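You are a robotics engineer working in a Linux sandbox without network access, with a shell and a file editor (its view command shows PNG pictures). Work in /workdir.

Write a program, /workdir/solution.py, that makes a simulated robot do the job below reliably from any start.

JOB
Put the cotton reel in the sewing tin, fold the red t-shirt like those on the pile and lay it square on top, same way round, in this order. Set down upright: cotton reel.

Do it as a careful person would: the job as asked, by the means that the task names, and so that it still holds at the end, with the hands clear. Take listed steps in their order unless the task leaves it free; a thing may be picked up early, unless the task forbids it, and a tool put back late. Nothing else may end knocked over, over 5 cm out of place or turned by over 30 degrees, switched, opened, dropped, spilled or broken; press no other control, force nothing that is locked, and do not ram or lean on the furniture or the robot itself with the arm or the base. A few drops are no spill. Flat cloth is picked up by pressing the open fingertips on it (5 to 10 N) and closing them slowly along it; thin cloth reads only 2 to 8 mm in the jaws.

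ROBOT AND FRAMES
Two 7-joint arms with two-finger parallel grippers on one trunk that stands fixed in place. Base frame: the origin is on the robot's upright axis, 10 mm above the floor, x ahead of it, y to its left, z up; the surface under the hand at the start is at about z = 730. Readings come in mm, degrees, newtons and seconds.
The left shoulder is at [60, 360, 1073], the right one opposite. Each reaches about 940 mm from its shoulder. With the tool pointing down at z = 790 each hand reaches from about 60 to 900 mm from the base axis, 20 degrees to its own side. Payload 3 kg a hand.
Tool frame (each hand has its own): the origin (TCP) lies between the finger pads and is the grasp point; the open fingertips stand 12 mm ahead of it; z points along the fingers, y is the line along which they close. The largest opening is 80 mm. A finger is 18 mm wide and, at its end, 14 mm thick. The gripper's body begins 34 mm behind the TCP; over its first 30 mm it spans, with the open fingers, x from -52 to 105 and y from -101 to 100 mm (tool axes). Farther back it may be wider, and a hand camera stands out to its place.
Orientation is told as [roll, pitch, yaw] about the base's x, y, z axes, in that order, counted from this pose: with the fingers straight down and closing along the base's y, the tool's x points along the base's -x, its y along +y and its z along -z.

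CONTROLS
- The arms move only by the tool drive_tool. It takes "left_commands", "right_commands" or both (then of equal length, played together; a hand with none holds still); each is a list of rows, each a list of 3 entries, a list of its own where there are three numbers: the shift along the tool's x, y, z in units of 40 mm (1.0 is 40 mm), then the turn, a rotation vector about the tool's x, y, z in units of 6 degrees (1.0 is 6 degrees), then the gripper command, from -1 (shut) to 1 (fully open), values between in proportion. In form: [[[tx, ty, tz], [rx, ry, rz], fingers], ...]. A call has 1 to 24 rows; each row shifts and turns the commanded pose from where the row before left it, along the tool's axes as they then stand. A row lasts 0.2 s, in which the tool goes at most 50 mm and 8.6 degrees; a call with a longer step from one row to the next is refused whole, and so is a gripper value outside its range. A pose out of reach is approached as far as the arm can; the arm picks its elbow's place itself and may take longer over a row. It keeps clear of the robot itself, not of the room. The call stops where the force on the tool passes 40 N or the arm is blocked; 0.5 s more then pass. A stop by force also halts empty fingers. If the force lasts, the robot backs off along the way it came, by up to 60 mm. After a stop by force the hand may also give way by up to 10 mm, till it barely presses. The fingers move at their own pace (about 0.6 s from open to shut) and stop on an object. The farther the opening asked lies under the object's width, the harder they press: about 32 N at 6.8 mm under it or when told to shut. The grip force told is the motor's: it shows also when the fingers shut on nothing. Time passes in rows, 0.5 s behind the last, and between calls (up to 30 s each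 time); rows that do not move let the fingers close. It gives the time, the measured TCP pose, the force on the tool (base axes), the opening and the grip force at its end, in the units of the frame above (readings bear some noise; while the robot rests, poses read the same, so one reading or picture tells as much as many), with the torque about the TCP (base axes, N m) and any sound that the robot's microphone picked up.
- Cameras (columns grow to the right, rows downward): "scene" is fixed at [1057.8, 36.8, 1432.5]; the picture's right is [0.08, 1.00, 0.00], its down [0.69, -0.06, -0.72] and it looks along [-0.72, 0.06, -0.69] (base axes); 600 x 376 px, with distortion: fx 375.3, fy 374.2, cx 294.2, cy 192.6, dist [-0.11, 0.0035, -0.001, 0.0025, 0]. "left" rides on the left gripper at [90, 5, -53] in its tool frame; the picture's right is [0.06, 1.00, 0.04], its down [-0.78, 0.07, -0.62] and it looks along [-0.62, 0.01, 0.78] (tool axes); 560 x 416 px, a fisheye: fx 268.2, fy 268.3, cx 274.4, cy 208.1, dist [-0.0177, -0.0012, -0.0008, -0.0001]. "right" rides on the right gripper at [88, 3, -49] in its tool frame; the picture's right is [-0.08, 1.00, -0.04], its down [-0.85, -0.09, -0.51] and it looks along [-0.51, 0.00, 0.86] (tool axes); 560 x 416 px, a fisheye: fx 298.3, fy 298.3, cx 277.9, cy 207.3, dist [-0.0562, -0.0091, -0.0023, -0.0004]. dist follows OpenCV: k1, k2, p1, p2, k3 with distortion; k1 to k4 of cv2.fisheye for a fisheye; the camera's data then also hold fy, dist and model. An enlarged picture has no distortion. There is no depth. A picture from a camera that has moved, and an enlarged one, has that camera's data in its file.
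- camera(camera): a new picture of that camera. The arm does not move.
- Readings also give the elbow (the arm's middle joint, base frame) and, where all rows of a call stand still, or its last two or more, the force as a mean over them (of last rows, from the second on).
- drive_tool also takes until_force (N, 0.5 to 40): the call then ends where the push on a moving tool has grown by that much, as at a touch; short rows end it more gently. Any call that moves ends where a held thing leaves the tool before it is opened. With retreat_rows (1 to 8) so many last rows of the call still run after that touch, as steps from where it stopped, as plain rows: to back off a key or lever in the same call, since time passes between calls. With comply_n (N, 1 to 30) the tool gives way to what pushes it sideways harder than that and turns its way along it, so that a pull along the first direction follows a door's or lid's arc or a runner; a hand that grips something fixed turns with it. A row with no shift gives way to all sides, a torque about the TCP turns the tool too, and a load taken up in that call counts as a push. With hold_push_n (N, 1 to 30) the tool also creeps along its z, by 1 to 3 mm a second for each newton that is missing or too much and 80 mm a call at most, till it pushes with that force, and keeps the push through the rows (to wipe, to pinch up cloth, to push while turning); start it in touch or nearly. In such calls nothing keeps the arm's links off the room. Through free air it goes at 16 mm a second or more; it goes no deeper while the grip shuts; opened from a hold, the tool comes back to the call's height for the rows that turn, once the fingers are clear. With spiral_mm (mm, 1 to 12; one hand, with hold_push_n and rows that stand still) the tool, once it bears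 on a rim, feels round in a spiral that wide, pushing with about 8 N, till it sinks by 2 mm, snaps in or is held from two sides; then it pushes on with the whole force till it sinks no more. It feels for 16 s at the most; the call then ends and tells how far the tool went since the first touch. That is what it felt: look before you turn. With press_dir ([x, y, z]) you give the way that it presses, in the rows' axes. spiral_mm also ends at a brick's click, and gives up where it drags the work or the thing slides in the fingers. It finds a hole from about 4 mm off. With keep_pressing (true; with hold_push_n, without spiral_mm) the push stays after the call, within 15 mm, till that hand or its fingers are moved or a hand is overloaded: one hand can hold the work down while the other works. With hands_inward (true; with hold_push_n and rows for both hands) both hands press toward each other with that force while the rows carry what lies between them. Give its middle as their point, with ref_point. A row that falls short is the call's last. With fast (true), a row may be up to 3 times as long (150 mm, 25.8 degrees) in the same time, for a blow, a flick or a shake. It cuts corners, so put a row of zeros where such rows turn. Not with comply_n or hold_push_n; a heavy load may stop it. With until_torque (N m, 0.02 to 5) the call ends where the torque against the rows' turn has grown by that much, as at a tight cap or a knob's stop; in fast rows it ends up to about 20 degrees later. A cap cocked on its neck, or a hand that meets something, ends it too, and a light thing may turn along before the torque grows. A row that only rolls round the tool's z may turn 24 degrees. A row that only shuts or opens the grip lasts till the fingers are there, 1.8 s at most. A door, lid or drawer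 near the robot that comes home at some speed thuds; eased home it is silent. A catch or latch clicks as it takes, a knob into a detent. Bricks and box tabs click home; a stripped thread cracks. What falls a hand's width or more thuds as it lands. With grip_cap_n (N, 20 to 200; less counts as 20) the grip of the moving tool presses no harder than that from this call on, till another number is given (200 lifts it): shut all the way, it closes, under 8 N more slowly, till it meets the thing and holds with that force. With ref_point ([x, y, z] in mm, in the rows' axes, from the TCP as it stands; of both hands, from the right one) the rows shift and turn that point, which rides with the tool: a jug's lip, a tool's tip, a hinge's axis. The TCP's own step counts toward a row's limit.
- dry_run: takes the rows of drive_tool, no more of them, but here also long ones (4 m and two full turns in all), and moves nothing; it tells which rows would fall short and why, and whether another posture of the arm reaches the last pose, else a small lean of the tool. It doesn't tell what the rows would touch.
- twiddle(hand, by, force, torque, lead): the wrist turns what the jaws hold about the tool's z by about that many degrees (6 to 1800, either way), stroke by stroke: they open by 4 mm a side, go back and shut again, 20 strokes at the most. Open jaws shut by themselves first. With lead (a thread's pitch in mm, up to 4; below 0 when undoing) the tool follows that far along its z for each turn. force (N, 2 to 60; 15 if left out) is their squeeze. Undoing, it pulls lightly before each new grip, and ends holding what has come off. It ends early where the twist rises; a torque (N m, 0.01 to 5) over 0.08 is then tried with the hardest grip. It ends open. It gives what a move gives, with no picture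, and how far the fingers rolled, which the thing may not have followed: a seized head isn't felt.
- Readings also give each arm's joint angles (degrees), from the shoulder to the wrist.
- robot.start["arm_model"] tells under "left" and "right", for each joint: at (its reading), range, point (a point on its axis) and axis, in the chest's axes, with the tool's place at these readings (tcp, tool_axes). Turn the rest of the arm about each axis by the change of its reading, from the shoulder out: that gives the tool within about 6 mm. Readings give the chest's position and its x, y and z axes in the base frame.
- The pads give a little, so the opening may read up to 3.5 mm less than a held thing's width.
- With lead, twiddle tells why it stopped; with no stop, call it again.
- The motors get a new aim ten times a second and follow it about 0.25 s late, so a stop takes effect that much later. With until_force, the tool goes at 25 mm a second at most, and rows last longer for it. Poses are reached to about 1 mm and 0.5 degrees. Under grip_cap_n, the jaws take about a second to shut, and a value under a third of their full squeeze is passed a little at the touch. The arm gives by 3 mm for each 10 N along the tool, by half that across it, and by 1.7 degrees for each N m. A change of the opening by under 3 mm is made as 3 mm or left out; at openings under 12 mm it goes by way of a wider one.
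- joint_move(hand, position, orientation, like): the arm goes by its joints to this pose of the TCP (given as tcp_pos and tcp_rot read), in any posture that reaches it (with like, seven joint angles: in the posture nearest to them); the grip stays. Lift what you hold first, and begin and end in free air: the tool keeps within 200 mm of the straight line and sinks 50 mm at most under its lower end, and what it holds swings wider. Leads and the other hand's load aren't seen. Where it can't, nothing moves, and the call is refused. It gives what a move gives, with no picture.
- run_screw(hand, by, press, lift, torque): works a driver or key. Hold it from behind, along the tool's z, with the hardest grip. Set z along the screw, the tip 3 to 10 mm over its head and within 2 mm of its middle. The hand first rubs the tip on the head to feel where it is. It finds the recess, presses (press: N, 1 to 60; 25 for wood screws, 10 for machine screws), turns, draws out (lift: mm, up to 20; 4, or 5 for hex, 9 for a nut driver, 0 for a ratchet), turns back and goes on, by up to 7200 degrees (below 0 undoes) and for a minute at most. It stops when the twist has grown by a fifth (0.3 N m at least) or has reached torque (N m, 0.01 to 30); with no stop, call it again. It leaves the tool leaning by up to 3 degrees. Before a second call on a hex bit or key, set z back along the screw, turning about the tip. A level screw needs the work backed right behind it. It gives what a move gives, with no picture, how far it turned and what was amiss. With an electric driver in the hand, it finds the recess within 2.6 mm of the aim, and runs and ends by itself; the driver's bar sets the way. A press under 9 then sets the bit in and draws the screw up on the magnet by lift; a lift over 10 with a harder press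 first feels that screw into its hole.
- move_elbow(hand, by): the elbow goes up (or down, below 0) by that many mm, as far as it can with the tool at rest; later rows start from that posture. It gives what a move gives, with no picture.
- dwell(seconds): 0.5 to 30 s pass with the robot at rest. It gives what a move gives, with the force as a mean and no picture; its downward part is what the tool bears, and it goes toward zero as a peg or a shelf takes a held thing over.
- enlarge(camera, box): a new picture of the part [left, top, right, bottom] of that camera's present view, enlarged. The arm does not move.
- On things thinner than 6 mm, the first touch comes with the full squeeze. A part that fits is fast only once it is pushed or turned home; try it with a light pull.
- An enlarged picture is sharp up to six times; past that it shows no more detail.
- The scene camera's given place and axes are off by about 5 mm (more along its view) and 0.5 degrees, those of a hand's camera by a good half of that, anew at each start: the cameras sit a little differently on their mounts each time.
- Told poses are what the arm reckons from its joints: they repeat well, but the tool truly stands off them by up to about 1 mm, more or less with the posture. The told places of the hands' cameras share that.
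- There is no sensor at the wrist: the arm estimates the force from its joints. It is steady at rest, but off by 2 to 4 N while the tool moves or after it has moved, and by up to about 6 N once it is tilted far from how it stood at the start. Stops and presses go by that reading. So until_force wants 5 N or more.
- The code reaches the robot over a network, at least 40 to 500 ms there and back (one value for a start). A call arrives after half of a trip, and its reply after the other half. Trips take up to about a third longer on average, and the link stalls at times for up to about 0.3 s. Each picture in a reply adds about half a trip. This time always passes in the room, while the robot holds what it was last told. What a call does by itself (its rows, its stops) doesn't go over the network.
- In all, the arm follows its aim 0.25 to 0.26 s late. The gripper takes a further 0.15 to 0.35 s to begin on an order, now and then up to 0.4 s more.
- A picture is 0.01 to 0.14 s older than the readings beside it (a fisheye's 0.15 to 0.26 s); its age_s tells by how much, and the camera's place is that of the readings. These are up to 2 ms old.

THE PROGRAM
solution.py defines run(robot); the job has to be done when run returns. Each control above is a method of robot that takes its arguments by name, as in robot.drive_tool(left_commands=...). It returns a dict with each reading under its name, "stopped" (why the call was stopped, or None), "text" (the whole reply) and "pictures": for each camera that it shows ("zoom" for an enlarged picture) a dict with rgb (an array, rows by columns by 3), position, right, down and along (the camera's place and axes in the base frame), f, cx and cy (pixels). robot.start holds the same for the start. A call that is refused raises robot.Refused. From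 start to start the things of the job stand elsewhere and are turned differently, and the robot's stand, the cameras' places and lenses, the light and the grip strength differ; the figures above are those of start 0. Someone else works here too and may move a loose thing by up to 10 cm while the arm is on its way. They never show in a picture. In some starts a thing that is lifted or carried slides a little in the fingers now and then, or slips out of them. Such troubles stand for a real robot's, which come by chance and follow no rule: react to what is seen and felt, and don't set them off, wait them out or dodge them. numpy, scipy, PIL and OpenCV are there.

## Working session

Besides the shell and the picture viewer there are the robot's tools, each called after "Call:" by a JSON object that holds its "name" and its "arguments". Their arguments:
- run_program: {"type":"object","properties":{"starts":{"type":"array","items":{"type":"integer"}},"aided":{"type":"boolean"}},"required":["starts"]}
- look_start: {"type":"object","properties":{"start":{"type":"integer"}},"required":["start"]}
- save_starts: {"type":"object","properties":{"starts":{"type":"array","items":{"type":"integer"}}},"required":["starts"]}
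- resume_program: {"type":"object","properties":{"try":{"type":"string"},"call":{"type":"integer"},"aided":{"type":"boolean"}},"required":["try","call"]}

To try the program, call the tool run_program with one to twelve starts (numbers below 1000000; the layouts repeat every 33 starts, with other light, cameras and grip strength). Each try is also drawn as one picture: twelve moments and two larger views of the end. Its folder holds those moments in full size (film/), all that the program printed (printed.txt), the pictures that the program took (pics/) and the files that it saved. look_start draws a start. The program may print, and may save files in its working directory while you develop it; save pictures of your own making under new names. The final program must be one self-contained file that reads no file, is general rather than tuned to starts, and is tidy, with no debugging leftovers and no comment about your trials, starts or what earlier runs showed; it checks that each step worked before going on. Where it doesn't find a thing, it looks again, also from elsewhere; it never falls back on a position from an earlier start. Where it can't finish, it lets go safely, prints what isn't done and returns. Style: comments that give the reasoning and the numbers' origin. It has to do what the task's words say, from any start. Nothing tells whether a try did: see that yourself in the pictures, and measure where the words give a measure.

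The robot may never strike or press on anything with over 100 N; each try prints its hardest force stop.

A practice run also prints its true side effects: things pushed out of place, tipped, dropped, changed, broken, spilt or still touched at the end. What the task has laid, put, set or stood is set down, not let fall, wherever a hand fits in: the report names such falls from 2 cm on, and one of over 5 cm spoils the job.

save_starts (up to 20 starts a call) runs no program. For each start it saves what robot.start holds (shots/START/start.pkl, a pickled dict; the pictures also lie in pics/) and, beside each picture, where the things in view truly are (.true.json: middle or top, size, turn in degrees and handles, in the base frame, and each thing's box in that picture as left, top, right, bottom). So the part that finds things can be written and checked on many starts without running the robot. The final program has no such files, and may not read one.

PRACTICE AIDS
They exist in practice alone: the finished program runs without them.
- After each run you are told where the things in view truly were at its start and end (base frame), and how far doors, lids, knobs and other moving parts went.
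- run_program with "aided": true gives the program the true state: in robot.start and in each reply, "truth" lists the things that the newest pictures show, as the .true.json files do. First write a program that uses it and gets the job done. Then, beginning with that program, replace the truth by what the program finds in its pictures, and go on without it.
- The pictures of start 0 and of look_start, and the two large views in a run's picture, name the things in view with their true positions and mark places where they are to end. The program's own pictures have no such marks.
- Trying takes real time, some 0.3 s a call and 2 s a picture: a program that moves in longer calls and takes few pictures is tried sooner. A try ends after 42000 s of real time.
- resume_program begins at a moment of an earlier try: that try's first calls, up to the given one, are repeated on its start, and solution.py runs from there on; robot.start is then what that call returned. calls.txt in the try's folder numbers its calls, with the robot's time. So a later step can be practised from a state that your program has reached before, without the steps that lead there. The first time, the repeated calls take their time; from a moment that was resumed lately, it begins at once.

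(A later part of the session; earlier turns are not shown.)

View /workdir/pics/m1.png

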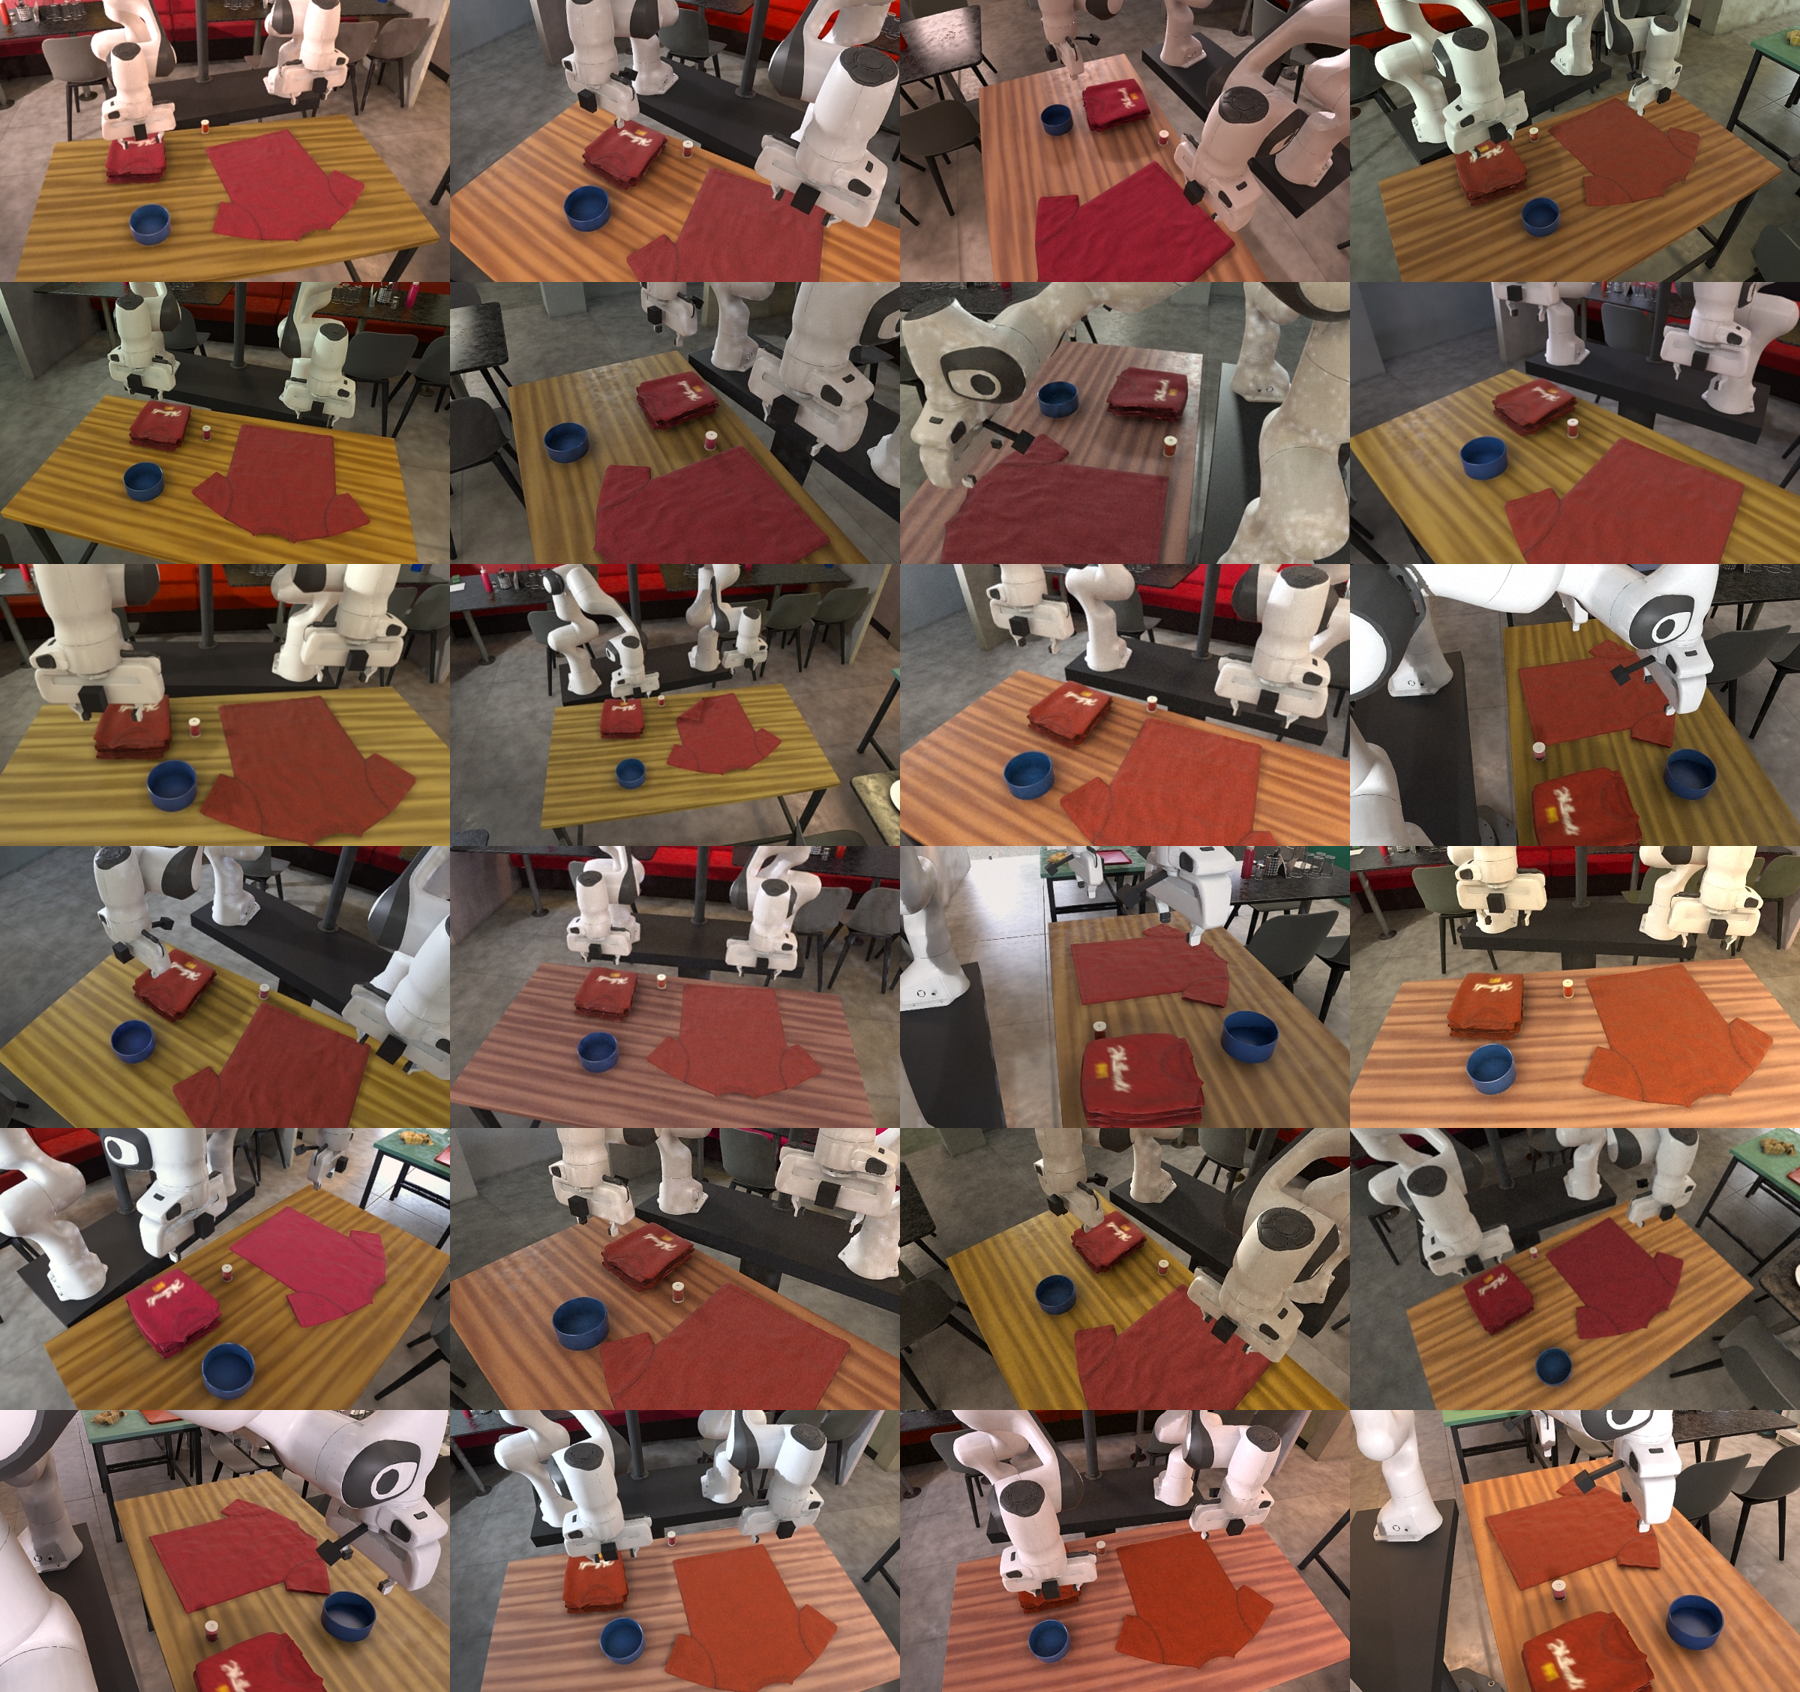

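```bash
mkdir -p /workdir/dev; cd /workdir; cat > dev/lib0.py <<'EOF'
import numpy as np, cv2, time, pickle
from scipy.spatial.transform import Rotation as Rot, Slerp
R0=np.diag([-1.,1.,-1.])
def rpy(r=0,p=0,y=0): return Rot.from_euler('xyz',[r,p,y],degrees=True).as_matrix()@R0
def rot(axis,deg): 
    a=np.array(axis,float); return Rot.from_rotvec(a/np.linalg.norm(a)*np.radians(deg)).as_matrix()
def V(*a): return np.array(a,float)
class Bot:
    def __init__(s,robot):
        s.r=robot; s.last=robot.start; s.truth={}
        s.grip={h:(s.last[h+'_gripper_width'] if s.last[h+'_grasp_force']<3 else 0) for h in('left','right')}
        s.upd(robot.start)
    def upd(s,rep):
        if 'left_tcp_pos' in rep: s.last=rep
        for t in rep.get('truth',[]) or []:
            k=t['name']+('_top' if 'top' in t else '')
            if k.startswith('folded') and k in s.truth and s.truth[k]['centre'][2]>t['centre'][2]+8: continue
            s.truth[k]=t
        return rep
    def pose(s,h): return np.array(s.last[h+'_tcp_pos'],float), rpy(*s.last[h+'_tcp_rot'])
    def info(s,tag,hands=('left','right')):
        print(tag,'t=%.1f'%s.last['clock'],*['%s p%s r%s F%s w%s g%s'%(h[0].upper(),s.last[h+'_tcp_pos'],s.last[h+'_tcp_rot'],s.last[h+'_ft_force'],s.last[h+'_gripper_width'],s.last[h+'_grasp_force']) for h in hands],s.last['stopped'] or '')
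    def play(s,paths,**kw):
        """paths: hand -> list of (p,R,width)"""
        n=len(next(iter(paths.values())))
        for i in range(0,n,24):
            a={}
            for h,path in paths.items():
                p,R=s.pose(h); rows=[]
                for q,Q,w in path[i:i+24]:
                    rows.append([(R.T@(q-p)/40).tolist(),(np.degrees(Rot.from_matrix(R.T@Q).as_rotvec())/6).tolist(),float(np.clip(w/40-1,-1,1))])
                    p,R=q,Q; s.grip[h]=w
                a[h+'_commands']=rows
            rep=s.upd(s.r.drive_tool(**a,**kw))
            if rep['stopped']: break
        return rep
    def via(s,ways,step=40,turn=7,**kw):
        """ways: hand -> list of (p,R,w) (None keeps)"""
        cur={h:(*s.pose(h),s.grip[h]) for h in ways}; paths={h:[] for h in ways}
        for k in range(len(next(iter(ways.values())))):
            tg={h:tuple(c if t is None else t for c,t in zip(cur[h],ways[h][k])) for h in ways}
            n=1
            for h in ways:
                n=max(n,np.linalg.norm(tg[h][0]-cur[h][0])/step,np.degrees(Rot.from_matrix(cur[h][1].T@tg[h][1]).magnitude())/turn)
            n=int(np.ceil(n))
            for h in ways:
                p,R,w=cur[h]; q,Q,v=tg[h]; rv=Rot.from_matrix(R.T@Q).as_rotvec()
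                paths[h]+=[(p+(q-p)*i/n,R@Rot.from_rotvec(rv*i/n).as_matrix(),w+(v-w)*i/n) for i in range(1,n+1)]
            cur=tg
        return s.play(paths,**kw)
    def go(s,h,p=None,R=None,w=None,**kw): return s.via({h:[(p,R,w)]},**kw)
    def still(s,widths,**kw):
        a={h+'_commands':[[[0,0,0],[0,0,0],float(np.clip(w/40-1,-1,1))] for w in ws] for h,ws in widths.items()}
        for h,ws in widths.items(): s.grip[h]=ws[-1]
        return s.upd(s.r.drive_tool(**a,**kw))
    def cam(s,c): return s.upd(s.r.camera(camera=c))['pictures'][c]
    def zoom(s,c,box): return s.upd(s.r.enlarge(camera=c,box=[int(b) for b in box]))['pictures']['zoom']
def project(c,P):
    d=np.asarray(P,float)-c['position']; x,y,z=d@np.array(c['right']),d@np.array(c['down']),d@np.array(c['along'])
    k=c.get('dist')
    if c.get('model')=='fisheye':
        r=np.hypot(x,y)+1e-9; t=np.arctan2(r,z); td=t*(1+k[0]*t**2+k[1]*t**4+k[2]*t**6+k[3]*t**8); td=np.where(t<1.35,td,9); u,v=x/r*td,y/r*td
    else:
        z=np.maximum(z,1e-3); u,v=x/z,y/z
        if k is not None:
            r2=u*u+v*v; g=np.where(r2<1.8,1+k[0]*r2+k[1]*r2**2+k[4]*r2**3,9)
            u,v=u*g+2*k[2]*u*v+k[3]*(r2+2*u*u),v*g+k[2]*(r2+2*v*v)+2*k[3]*u*v
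    return np.stack([c['cx']+c['f']*u,c['cy']+c.get('fy',c['f'])*v],-1)
def zoom_at(b,P,rad):
    c=b.scene; uv=project(c,P); r=rad*c['f']/np.linalg.norm(P-c['position']); H,W=c['rgb'].shape[:2]
    return b.zoom('scene',[max(0,uv[0]-r),max(0,uv[1]-r*.7),min(W,uv[0]+r),min(H,uv[1]+r*.7)])
EOF
cat > dev/e1.py <<'EOF'
def run(robot):
    b=Bot(robot); t0=time.time()
    b.scene=b.cam('scene')
    print(b.truth)
    rep=b.via({'left':[(V(480,260,1180),rpy(0,20,0),80)],'right':[(V(400,-230,1150),rpy(0,25,0),80)]})
    print(rep['text']); print(rep.keys(), rep.get('pictures',{}).keys()); print(time.time()-t0)
    b.cam('left'); b.cam('right'); b.cam('scene'); print(time.time()-t0)
    pile=np.array(b.truth['folded red t-shirt']['centre'])
    z=zoom_at(b,pile,200); print({k:(v if k!='rgb' else v.shape) for k,v in z.items()})
    s=b.truth['red t-shirt']; oc=np.array(s['own_corners']); Z=b.truth['sewing tin']['foot_top_z'][0]
    hm=(oc[0]+oc[1])/2; hm[2]=Z; u=np.array(s['neck'])-hm; u[2]=0; u/=np.linalg.norm(u); v=V(-u[1],u[0],0); yaw=np.degrees(np.arctan2(u[1],u[0]))
    P=lambda a,c,z: hm+a*u+c*v+V(0,0,z)
    b.go('left',P(200,165,40),rpy(0,0,yaw),60); b.info('above',['left'])
    b.go('left',P(200,165,0),until_force=6,step=5); b.info('touch',['left']); print(b.last['text'])
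    b.cam('left')
    b.still({'left':[60,60]+list(np.linspace(60,0,12))+[0,0]},hold_push_n=7); b.info('pinch',['left']); print(b.last['text'])
    b.cam('left'); zoom_at(b,P(200,130,0),200)
    b.go('left',P(200,130,65),step=15); b.info('lift',['left'])
    b.cam('left'); zoom_at(b,P(200,130,0),300)
    b.via({'left':[(P(200,90,65),None,None),(P(200,45,30),None,None)]},step=15); b.info('over',['left'])
    zoom_at(b,P(200,130,0),300)
    b.still({'left':[40]*3})
    b.go('left',P(200,45,250)); zoom_at(b,P(200,130,0),300)
    print(b.truth['red t-shirt']);print(time.time()-t0)
EOF
cat dev/lib0.py dev/e1.py > solution.py
```

```text
(no output)
```

Call:
{"name": "run_program", "arguments": {"starts": [2], "aided": true}}

```text
start 2: the program ran to its end; ended at 24 s after 20 calls; force stops 0; side effects: none; picture: runs/004_start2/film.png
truly, at the start (base frame, mm): cotton reel middle [467.0, -39.0, 757.0], turned 13.0 degrees; sewing tin top [766.0, -201.0, 738.0], turned 34.0 degrees; red t-shirt middle [571.0, 245.0, 737.0], its own corners (two of the hem, then the upper outer ends) [[368.0, 1.0, 736.0], [272.0, 352.0, 737.0], [621.0, 543.0, 737.0], [766.0, 14.0, 737.0]], the middle of its top edge [787.0, 304.0, 736.0], 100% lying open; folded red t-shirt middle [491.0, -264.0, 786.0], turned -76.0 degrees; folded red t-shirt middle [491.0, -259.0, 765.0], turned -74.0 degrees; folded red t-shirt middle [500.0, -265.0, 745.0], turned -77.0 degrees; sewing tin middle [766.0, -201.0, 757.0], turned 34.0 degrees
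truly, at the end (base frame, mm): cotton reel middle [467.0, -39.0, 757.0], turned 13.0 degrees; sewing tin top [766.0, -201.0, 738.0], turned 34.0 degrees; red t-shirt middle [563.0, 244.0, 739.0], its own corners (two of the hem, then the upper outer ends) [[360.0, 29.0, 736.0], [341.0, 364.0, 737.0], [556.0, 468.0, 737.0], [744.0, 28.0, 738.0]], the middle of its top edge [777.0, 317.0, 736.0], 85% lying open; folded red t-shirt middle [491.0, -264.0, 786.0], turned -76.0 degrees; folded red t-shirt middle [491.0, -259.0, 765.0], turned -74.0 degrees; folded red t-shirt middle [500.0, -265.0, 745.0], turned -77.0 degrees
g0.1 stopped in row 7 (left hand): the force on the tool changed by as much as was asked; the commanded pose now lies on the row's line, as far along as the tool got
clock: 7.1
left_tcp_pos: [469.1, 387.4, 749.2]
left_tcp_rot: [-0.2, 0.3, 15.2]
left_ft_force: [0.0, 2.1, 2.9]
left_torque: [-0.54, -0.03, -0.15]
left_gripper_width: 60.0
left_grasp_force: 0.1
left_joint angles: [-4.5, 23.5, 0.6, 150.7, 0.1, 6.1, 11.1]
left_elbow: [261.1, 374.9, 1330.0]
right_tcp_pos: [399.9, -230.2, 1150.0]
right_tcp_rot: [0.1, 24.8, 0.0]
right_ft_force: [0.1, -0.3, -2.1]
right_torque: [0.02, 0.09, -0.17]
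right_gripper_width: 80.0
right_grasp_force: 0.0
right_joint angles: [12.8, -19.3, 3.4, 125.0, 7.8, 98.2, 15.3]
right_elbow: [33.0, -361.1, 1398.0]
left joints allow a turn about the tool's z of: [270.0, -160.0]
chest position: [-0.1, 0.0, 1072.8]
chest axes: [[1.0, 0.0, 0.0], [0.0, 1.0, 0.0], [0.0, 0.0, 1.0]]
stopped in row 7 (left hand): the force on the tool changed by as much as was asked; the commanded pose now lies on the row's line, as far along as the tool got
pinch t=16.0 L p[470.3, 387.2, 748.9] r[-0.2, 0.0, 15.1] F[-0.8, 0.6, 5.3] w4.5 g5.9 
clock: 16.0
left_tcp_pos: [470.3, 387.2, 748.9]
left_tcp_rot: [-0.2, 0.0, 15.1]
left_ft_force: [-0.8, 0.6, 5.3]
left_mean force: [-0.5, 0.08, 6.73]
left_torque: [-0.46, -0.19, -0.14]
left_gripper_width: 4.5
left_grasp_force: 5.9
left_joint angles: [-4.5, 23.6, 0.6, 150.6, 0.1, 5.8, 11.1]
left_elbow: [262.2, 375.0, 1329.0]
right_tcp_pos: [399.8, -230.3, 1150.0]
right_tcp_rot: [0.1, 24.8, 0.0]
right_ft_force: [0.2, -0.3, -2.3]
right_mean force: [0.29, -0.41, -2.32]
right_torque: [0.03, 0.07, -0.26]
right_gripper_width: 80.0
right_grasp_force: 0.1
right_joint angles: [12.8, -19.3, 3.4, 125.0, 7.8, 98.2, 15.3]
right_elbow: [33.0, -361.1, 1398.0]
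left joints allow a turn about the tool's z of: [270.0, -160.0]
chest position: [-0.2, -0.1, 1072.8]
chest axes: [[1.0, 0.0, 0.0001], [0.0, 1.0, 0.0001], [-0.0001, -0.0001, 1.0]]
lift t=17.8 L p[477.8, 355.2, 795.8] r[-0.1, 0.2, 15.2] F[1.1, 3.4, 0.5] w4.5 g5.9 
over t=20.3 L p[500.8, 272.3, 764.2] r[0.0, 0.2, 15.2] F[-0.8, 2.4, 0.8] w4.5 g5.6 
{'name': 'red t-shirt', 'centre': [563.0, 244.0, 739.0], 'corners': [[341.0, 364.0, 737.0], [360.0, 29.0, 736.0], [735.0, 19.0, 738.0], [779.0, 378.0, 738.0]], 'top_z': 767.0, 'own_corners': [[360.0, 29.0, 736.0], [341.0, 364.0, 737.0], [556.0, 468.0, 737.0], [744.0, 28.0, 738.0]], 'lies_open': 0.85, 'neck': [777.0, 317.0, 736.0]}
123.04468107223511
```

```bash
cd /workdir; ls runs/004_start2 runs/004_start2/pics; cat runs/004_start2/calls.txt | cut -c1-200; head -c 4500 runs/004_start2/printed.txt | tail -c 2600; python3 -c "
from PIL import Image;import glob
for f in sorted(glob.glob('runs/004_start2/**/*.png',recursive=True)): print(f,Image.open(f).size)"
```

```text
runs/004_start2:
calls.txt
film
film.png
pics
printed.txt
solution.py

runs/004_start2/pics:
000_left.json
000_left.png
000_right.json
000_right.png
000_scene.json
000_scene.png
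001_scene.json
001_scene.png
003_left.json
003_left.png
004_right.json
004_right.png
005_scene.json
005_scene.png
006_zoom.json
006_zoom.png
010_left.json
010_left.png
013_left.json
013_left.png
014_zoom.json
014_zoom.png
016_left.json
016_left.png
017_zoom.json
017_zoom.png
019_zoom.json
019_zoom.png
023_zoom.json
023_zoom.png
1 0.1 s camera
2 1.7 s drive_tool
3 1.8 s camera
4 1.9 s camera
5 2.0 s camera
6 2.1 s enlarge
7 5.1 s drive_tool
8 7.1 s drive_tool
9 7.2 s camera
10 16.0 s drive_tool
11 16.1 s camera
12 16.2 s enlarge
13 17.8 s drive_tool
14 17.9 s camera
15 18.0 s enlarge
16 20.3 s drive_tool
17 20.3 s enlarge
18 22.2 s drive_tool
19 23.9 s drive_tool
20 24.0 s enlarge
_joint angles', 'left_elbow', 'right_tcp_pos', 'right_tcp_rot', 'right_ft_force', 'right_torque', 'right_gripper_width', 'right_grasp_force', 'right_joint angles', 'right_elbow', "left joints allow a turn about the tool's z of", "right joints allow a turn about the tool's z of", 'chest position', 'chest axes', 'truth', 'pictures']) dict_keys([])
1.4834542274475098
3.2146670818328857
{'position': array([1171.7, -110.1, 1403.2]), 'right': array([0.2467, 0.9691, 0.    ]), 'down': array([ 0.6534, -0.1663, -0.7385]), 'along': array([-0.7157,  0.1822, -0.6743]), 'f': 1205.9, 'cx': 747.7, 'cy': 136.9, 'age_s': 0.098, 'rgb': (377, 600, 3)}
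above t=5.1 L p[469.2, 388.1, 773.2] r[-0.1, 0.3, 15.2] F[1.1, 1.1, 0.0] w60.0 g0.0 
touch t=7.1 L p[469.1, 387.4, 749.2] r[-0.2, 0.3, 15.2] F[0.0, 2.1, 2.9] w60.0 g0.1 stopped in row 7 (left hand): the force on the tool changed by as much as was asked; the commanded pose now lies on the row's line, as far along as the tool got
clock: 7.1
left_tcp_pos: [469.1, 387.4, 749.2]
left_tcp_rot: [-0.2, 0.3, 15.2]
left_ft_force: [0.0, 2.1, 2.9]
left_torque: [-0.54, -0.03, -0.15]
left_gripper_width: 60.0
left_grasp_force: 0.1
left_joint angles: [-4.5, 23.5, 0.6, 150.7, 0.1, 6.1, 11.1]
left_elbow: [261.1, 374.9, 1330.0]
right_tcp_pos: [399.9, -230.2, 1150.0]
right_tcp_rot: [0.1, 24.8, 0.0]
right_ft_force: [0.1, -0.3, -2.1]
right_torque: [0.02, 0.09, -0.17]
right_gripper_width: 80.0
right_grasp_force: 0.0
right_joint angles: [12.8, -19.3, 3.4, 125.0, 7.8, 98.2, 15.3]
right_elbow: [33.0, -361.1, 1398.0]
left joints allow a turn about the tool's z of: [270.0, -160.0]
chest position: [-0.1, 0.0, 1072.8]
chest axes: [[1.0, 0.0, 0.0], [0.0, 1.0, 0.0], [0.0, 0.0, 1.0]]
stopped in row 7 (left hand): the force on the tool changed by as much as was asked; the commanded pose now lies on the row's line, as far along as the tool got
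pinch t=16.0 L p[470.3, 387.2, 748.9] r[-0.2, 0.0, 15.1] F[-0.8, 0.6, 5.3] w4.5 g5.9 
clock: 16.0
left_tcp_pos: [470.3, 387.2, 748.9]
left_tcp_rot: [-0.2, 0.0, 15.1]
left_ft_force: [-0.8, 0.6, 5.3]
left_mean force: [-0.5, 0.08, 6.73]
left_torque: [-0.46, -0.19, -0.14]
left_gripper_width: 4.5
left_grasp_force: 5.9
left_joint angles: [-4.5, 23.6, 0.6, 150.6, 0.1, 5.8, 11.1]
left_elbow: [262.2, 375.0, 1329.0]
right_tcp_pos: [399.8, -230.3, 1150.0]
right_tcp_rot: [0.1, 24.8, 0.0]
right_ft_force: [0.2, -0.3, -2.3]
right_mean force: [0.29, -0.41, -2.32]
right_torque: [0.03, 0.07, -0.26]
right_gripper_width: 80.0
right_grasp_force: 0.1
right_joint angles: [12.8, -19.3, 3.4, 125.0, 7.8, 98.2, 15.3]
right_elbow: [33.0, -361.1, 139runs/004_start2/film.png (1280, 1000)
runs/004_start2/film/00_0s.png (640, 400)
runs/004_start2/film/01_0s.png (640, 400)
runs/004_start2/film/02_0s.png (640, 400)
runs/004_start2/film/03_2s.png (640, 400)
runs/004_start2/film/04_2s.png (640, 400)
runs/004_start2/film/05_7s.png (640, 400)
runs/004_start2/film/06_7s.png (640, 400)
runs/004_start2/film/07_16s.png (640, 400)
runs/004_start2/film/08_16s.png (640, 400)
runs/004_start2/film/09_22s.png (640, 400)
runs/004_start2/film/10_22s.png (640, 400)
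runs/004_start2/film/11_24s.png (640, 400)
runs/004_start2/pics/000_left.png (560, 416)
runs/004_start2/pics/000_right.png (560, 416)
runs/004_start2/pics/000_scene.png (600, 376)
runs/004_start2/pics/001_scene.png (600, 376)
runs/004_start2/pics/003_left.png (560, 416)
runs/004_start2/pics/004_right.png (560, 416)
runs/004_start2/pics/005_scene.png (600, 376)
runs/004_start2/pics/006_zoom.png (600, 377)
runs/004_start2/pics/010_left.png (560, 416)
runs/004_start2/pics/013_left.png (560, 416)
runs/004_start2/pics/014_zoom.png (600, 377)
runs/004_start2/pics/016_left.png (560, 416)
runs/004_start2/pics/017_zoom.png (600, 377)
runs/004_start2/pics/019_zoom.png (600, 377)
runs/004_start2/pics/023_zoom.png (600, 377)
```

View /workdir/runs/004_start2/film.png

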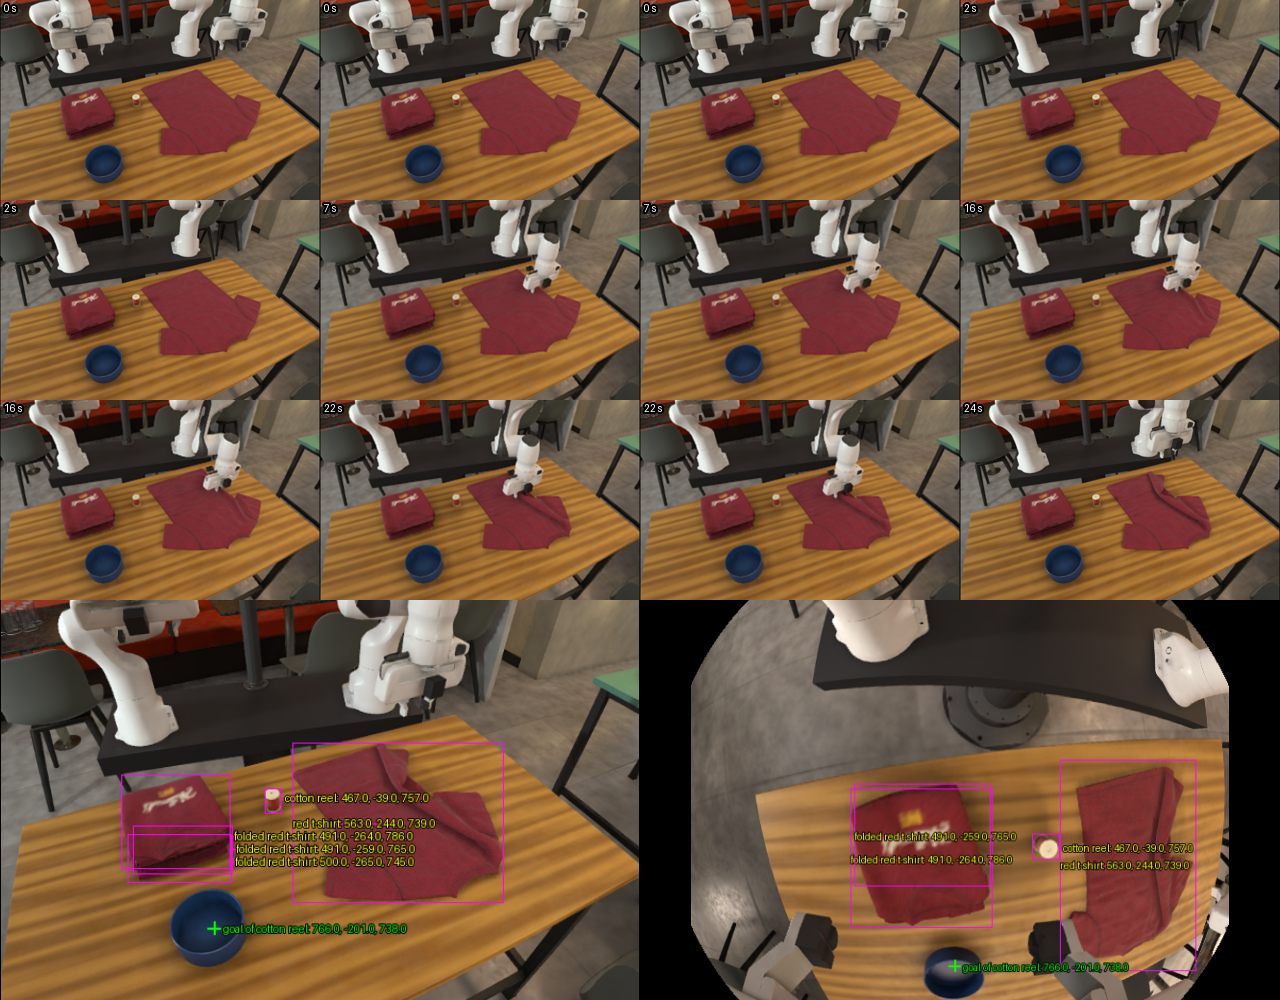

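```bash
cd /workdir; cat > dev/mont.py <<'EOF'
import sys,glob,os
from PIL import Image,ImageDraw
out,cols,w=sys.argv[1],int(sys.argv[2]),int(sys.argv[3]); fs=sys.argv[4:]
ims=[Image.open(f).convert('RGB') for f in fs]
ims=[i.resize((w,int(i.height*w/i.width)),Image.LANCZOS) for i in ims]
h=max(i.height for i in ims)
W=Image.new('RGB',(w*cols,h*((len(ims)+cols-1)//cols)))
for k,i in enumerate(ims):
    ImageDraw.Draw(i).text((3,3),fs[k].replace('runs/','').replace('pics/',''),fill=(0,255,255)); W.paste(i,(w*(k%cols),h*(k//cols)))
W.save(out)
EOF
r=runs/004_start2/pics; python3 dev/mont.py pics/a.png 3 520 $r/003* $r/006* $r/010*png $r/013*png $r/014*png $r/016*png $r/017*png $r/019*png $r/023*png 2>/dev/null || python3 dev/mont.py pics/a.png 3 520 $r/003*png $r/006*png $r/010*png $r/013*png $r/014*png $r/016*png $r/017*png $r/019*png $r/023*png
```

```text
(no output)
```

View /workdir/pics/a.png

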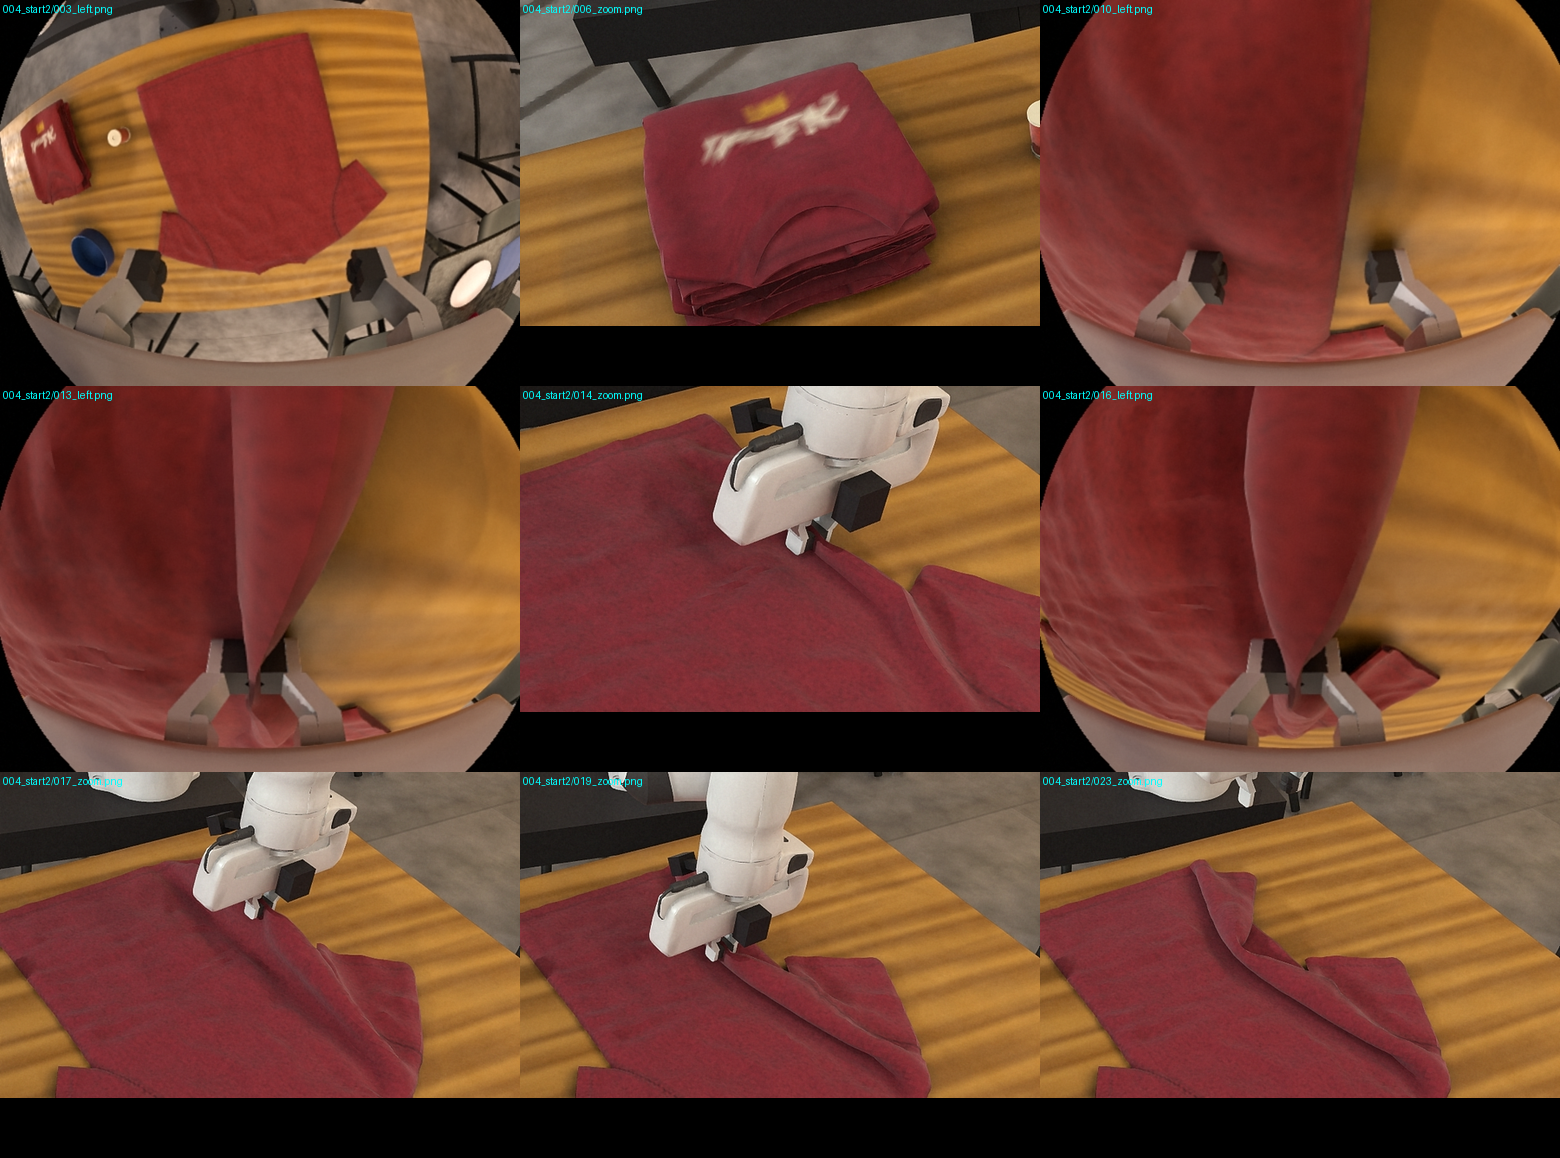

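```bash
cd /workdir; which gcc cc clang; cat >> dev/lib0.py <<'EOF'
UP=V(0,0,1)
def unit(a): return a/np.linalg.norm(a)
def ang(d): return np.degrees(np.arctan2(d[1],d[0]))
def jaw(d,near=0):
    y=ang(d)-90; y=(y-near+90)%180-90+near
    return rpy(0,0,y)
class Frame:
    def __init__(s,o,u): s.o=np.array(o,float); s.u=unit(V(u[0],u[1],0)); s.v=V(-s.u[1],s.u[0],0); s.yaw=ang(s.u)
    def __call__(s,a,c,z=0): return s.o+a*s.u+c*s.v+z*UP
    def loc(s,p): d=np.array(p,float)-s.o; return np.stack([d@s.u,d@s.v,d[...,2]],-1)
def true_frame(b):
    s=b.truth['red t-shirt']; oc=np.array(s['own_corners']); hm=(oc[0]+oc[1])/2; hm[2]=b.Z
    return Frame(hm,np.array(s['neck'])-hm)
def tell(b,F,tag):
    s=b.truth['red t-shirt']; print(tag,'own',F.loc(s['own_corners']).round().astype(int).tolist(),'neck',F.loc(s['neck']).round(),'cor',F.loc(s['corners'])[:,:2].round().astype(int).tolist(),'top',s['top_z']-F.o[2],{k:v for k,v in s.items() if k not in('own_corners','neck','corners','top_z','name','centre')})
def pinch(b,g,push=7,h0=17,n=8):
    """g: hand -> (inner point, dir to edge, opening, R)"""
    b.via({h:[(p+d*w/2+UP*70,R,w),(p+d*w/2+UP*(h0+10),R,w),(p+d*w/2+UP*h0,R,w)] for h,(p,d,w,R) in g.items()})
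    b.info('pre',g)
    paths={}
    for h,(p,d,w,R) in g.items():
        q,Q=b.pose(h)
        paths[h]=[(q,Q,w)]*4+[(q-d*w/2*np.clip((i-1)/n,0,1),Q,w*max(0,1-i/n)) for i in range(1,n+3)]
    b.play(paths,hold_push_n=push); b.info('pinched',g)
def start_no(robot):
    return STARTS.get(tuple(robot.start['left_tcp_pos']),-1)
def top_view(b,P,yaw=0):
    b.via({'left':[(b.pose('left')[0]+UP*60,None,None),(V(min(P[0]-20,600),P[1],b.Z+420),rpy(0,22,yaw),80)],'right':[(b.pose('right')[0]+UP*60,None,None),(V(400,-200,b.Z+250),rpy(0,0,0),80)]})
    b.cam('left')
EOF
cat > dev/mk.sh <<'EOF'
#!/bin/bash
cd /workdir
python3 - <<'P' > dev/starts.py
import pickle,glob
print('STARTS=',{tuple(pickle.load(open(f,'rb'))['left_tcp_pos']):int(f.split('/')[1]) for f in glob.glob('shots/*/start.pkl')})
P
cat dev/lib0.py dev/starts.py "$@" > solution.py; python3 -m py_compile solution.py; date
EOF
chmod +x dev/mk.sh
cat > dev/f1.py <<'EOF'
def side_fold(b,F,sg,bite=25,hk=.85,tilt=25,half=107,pics=True):
    sd=unit(sg*F.v*np.cos(.42)-F.u*np.sin(.42))
    along=unit(F.u*np.cos(.42)+sg*F.v*np.sin(.42))
    E={'right':F(18,sg*182),'left':F(388,sg*274)-along*35}
    D={'right':sg*F.v,'left':sd}
    pinch(b,{h:(E[h]-D[h]*bite,D[h],bite+15,jaw(D[h])) for h in E})
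    if pics: b.cam('right'); b.cam('left')
    paths={h:[] for h in E}; N=18
    for h in E:
        p,R=b.pose(h); a,c,z=F.loc(p); d=sg*c-half
        dy=2*((F.yaw+90-ang(D[h])+90)%180-90)
        for i in range(1,N+1):
            t=i/N; th=np.pi*t
            x=.5*(np.cos(th)+1-2*t); hz=.5*(np.sin(th)+1-abs(1-2*t))
            paths[h].append((F(a,sg*(half+d*x),z+hk*d*hz+14*t),rot(F.u,sg*tilt*t)@rot(UP,dy*t)@R,0))
    b.play({h:paths[h][:9] for h in E}); b.info('mid')
    if pics: zoom_at(b,F(240,0),380)
    b.play({h:paths[h][9:] for h in E}); b.info('end')
    if pics: zoom_at(b,F(240,0),380)
    b.via({h:[(None,None,36),(b.pose(h)[0]-sg*F.v*25+UP*8,None,None),(b.pose(h)[0]-sg*F.v*45+UP*50,None,None)] for h in E},step=20)
EOF
cat > dev/e2.py <<'EOF'
def run(robot):
    b=Bot(robot); t0=time.time(); n=start_no(robot)
    b.scene=robot.start['pictures']['scene']; b.Z=b.truth['sewing tin']['foot_top_z'][0]
    F=true_frame(b); tell(b,F,'start')
    bite={2:25,20:18,31:32}[n]
    for sg in (-1,1):
        side_fold(b,F,sg,bite=bite)
        top_view(b,F(240,0)); tell(b,F,'fold'); zoom_at(b,F(240,0),380)
    print(time.time()-t0)
EOF
dev/mk.sh dev/f1.py dev/e2.py
```

```text
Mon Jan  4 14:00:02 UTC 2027which: no gcc in (/usr/local/sbin:/usr/local/bin:/usr/sbin:/usr/bin:/sbin:/bin)
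which: no cc in (/usr/local/sbin:/usr/local/bin:/usr/sbin:/usr/bin:/sbin:/bin)
which: no clang in (/usr/local/sbin:/usr/local/bin:/usr/sbin:/usr/bin:/sbin:/bin)
```

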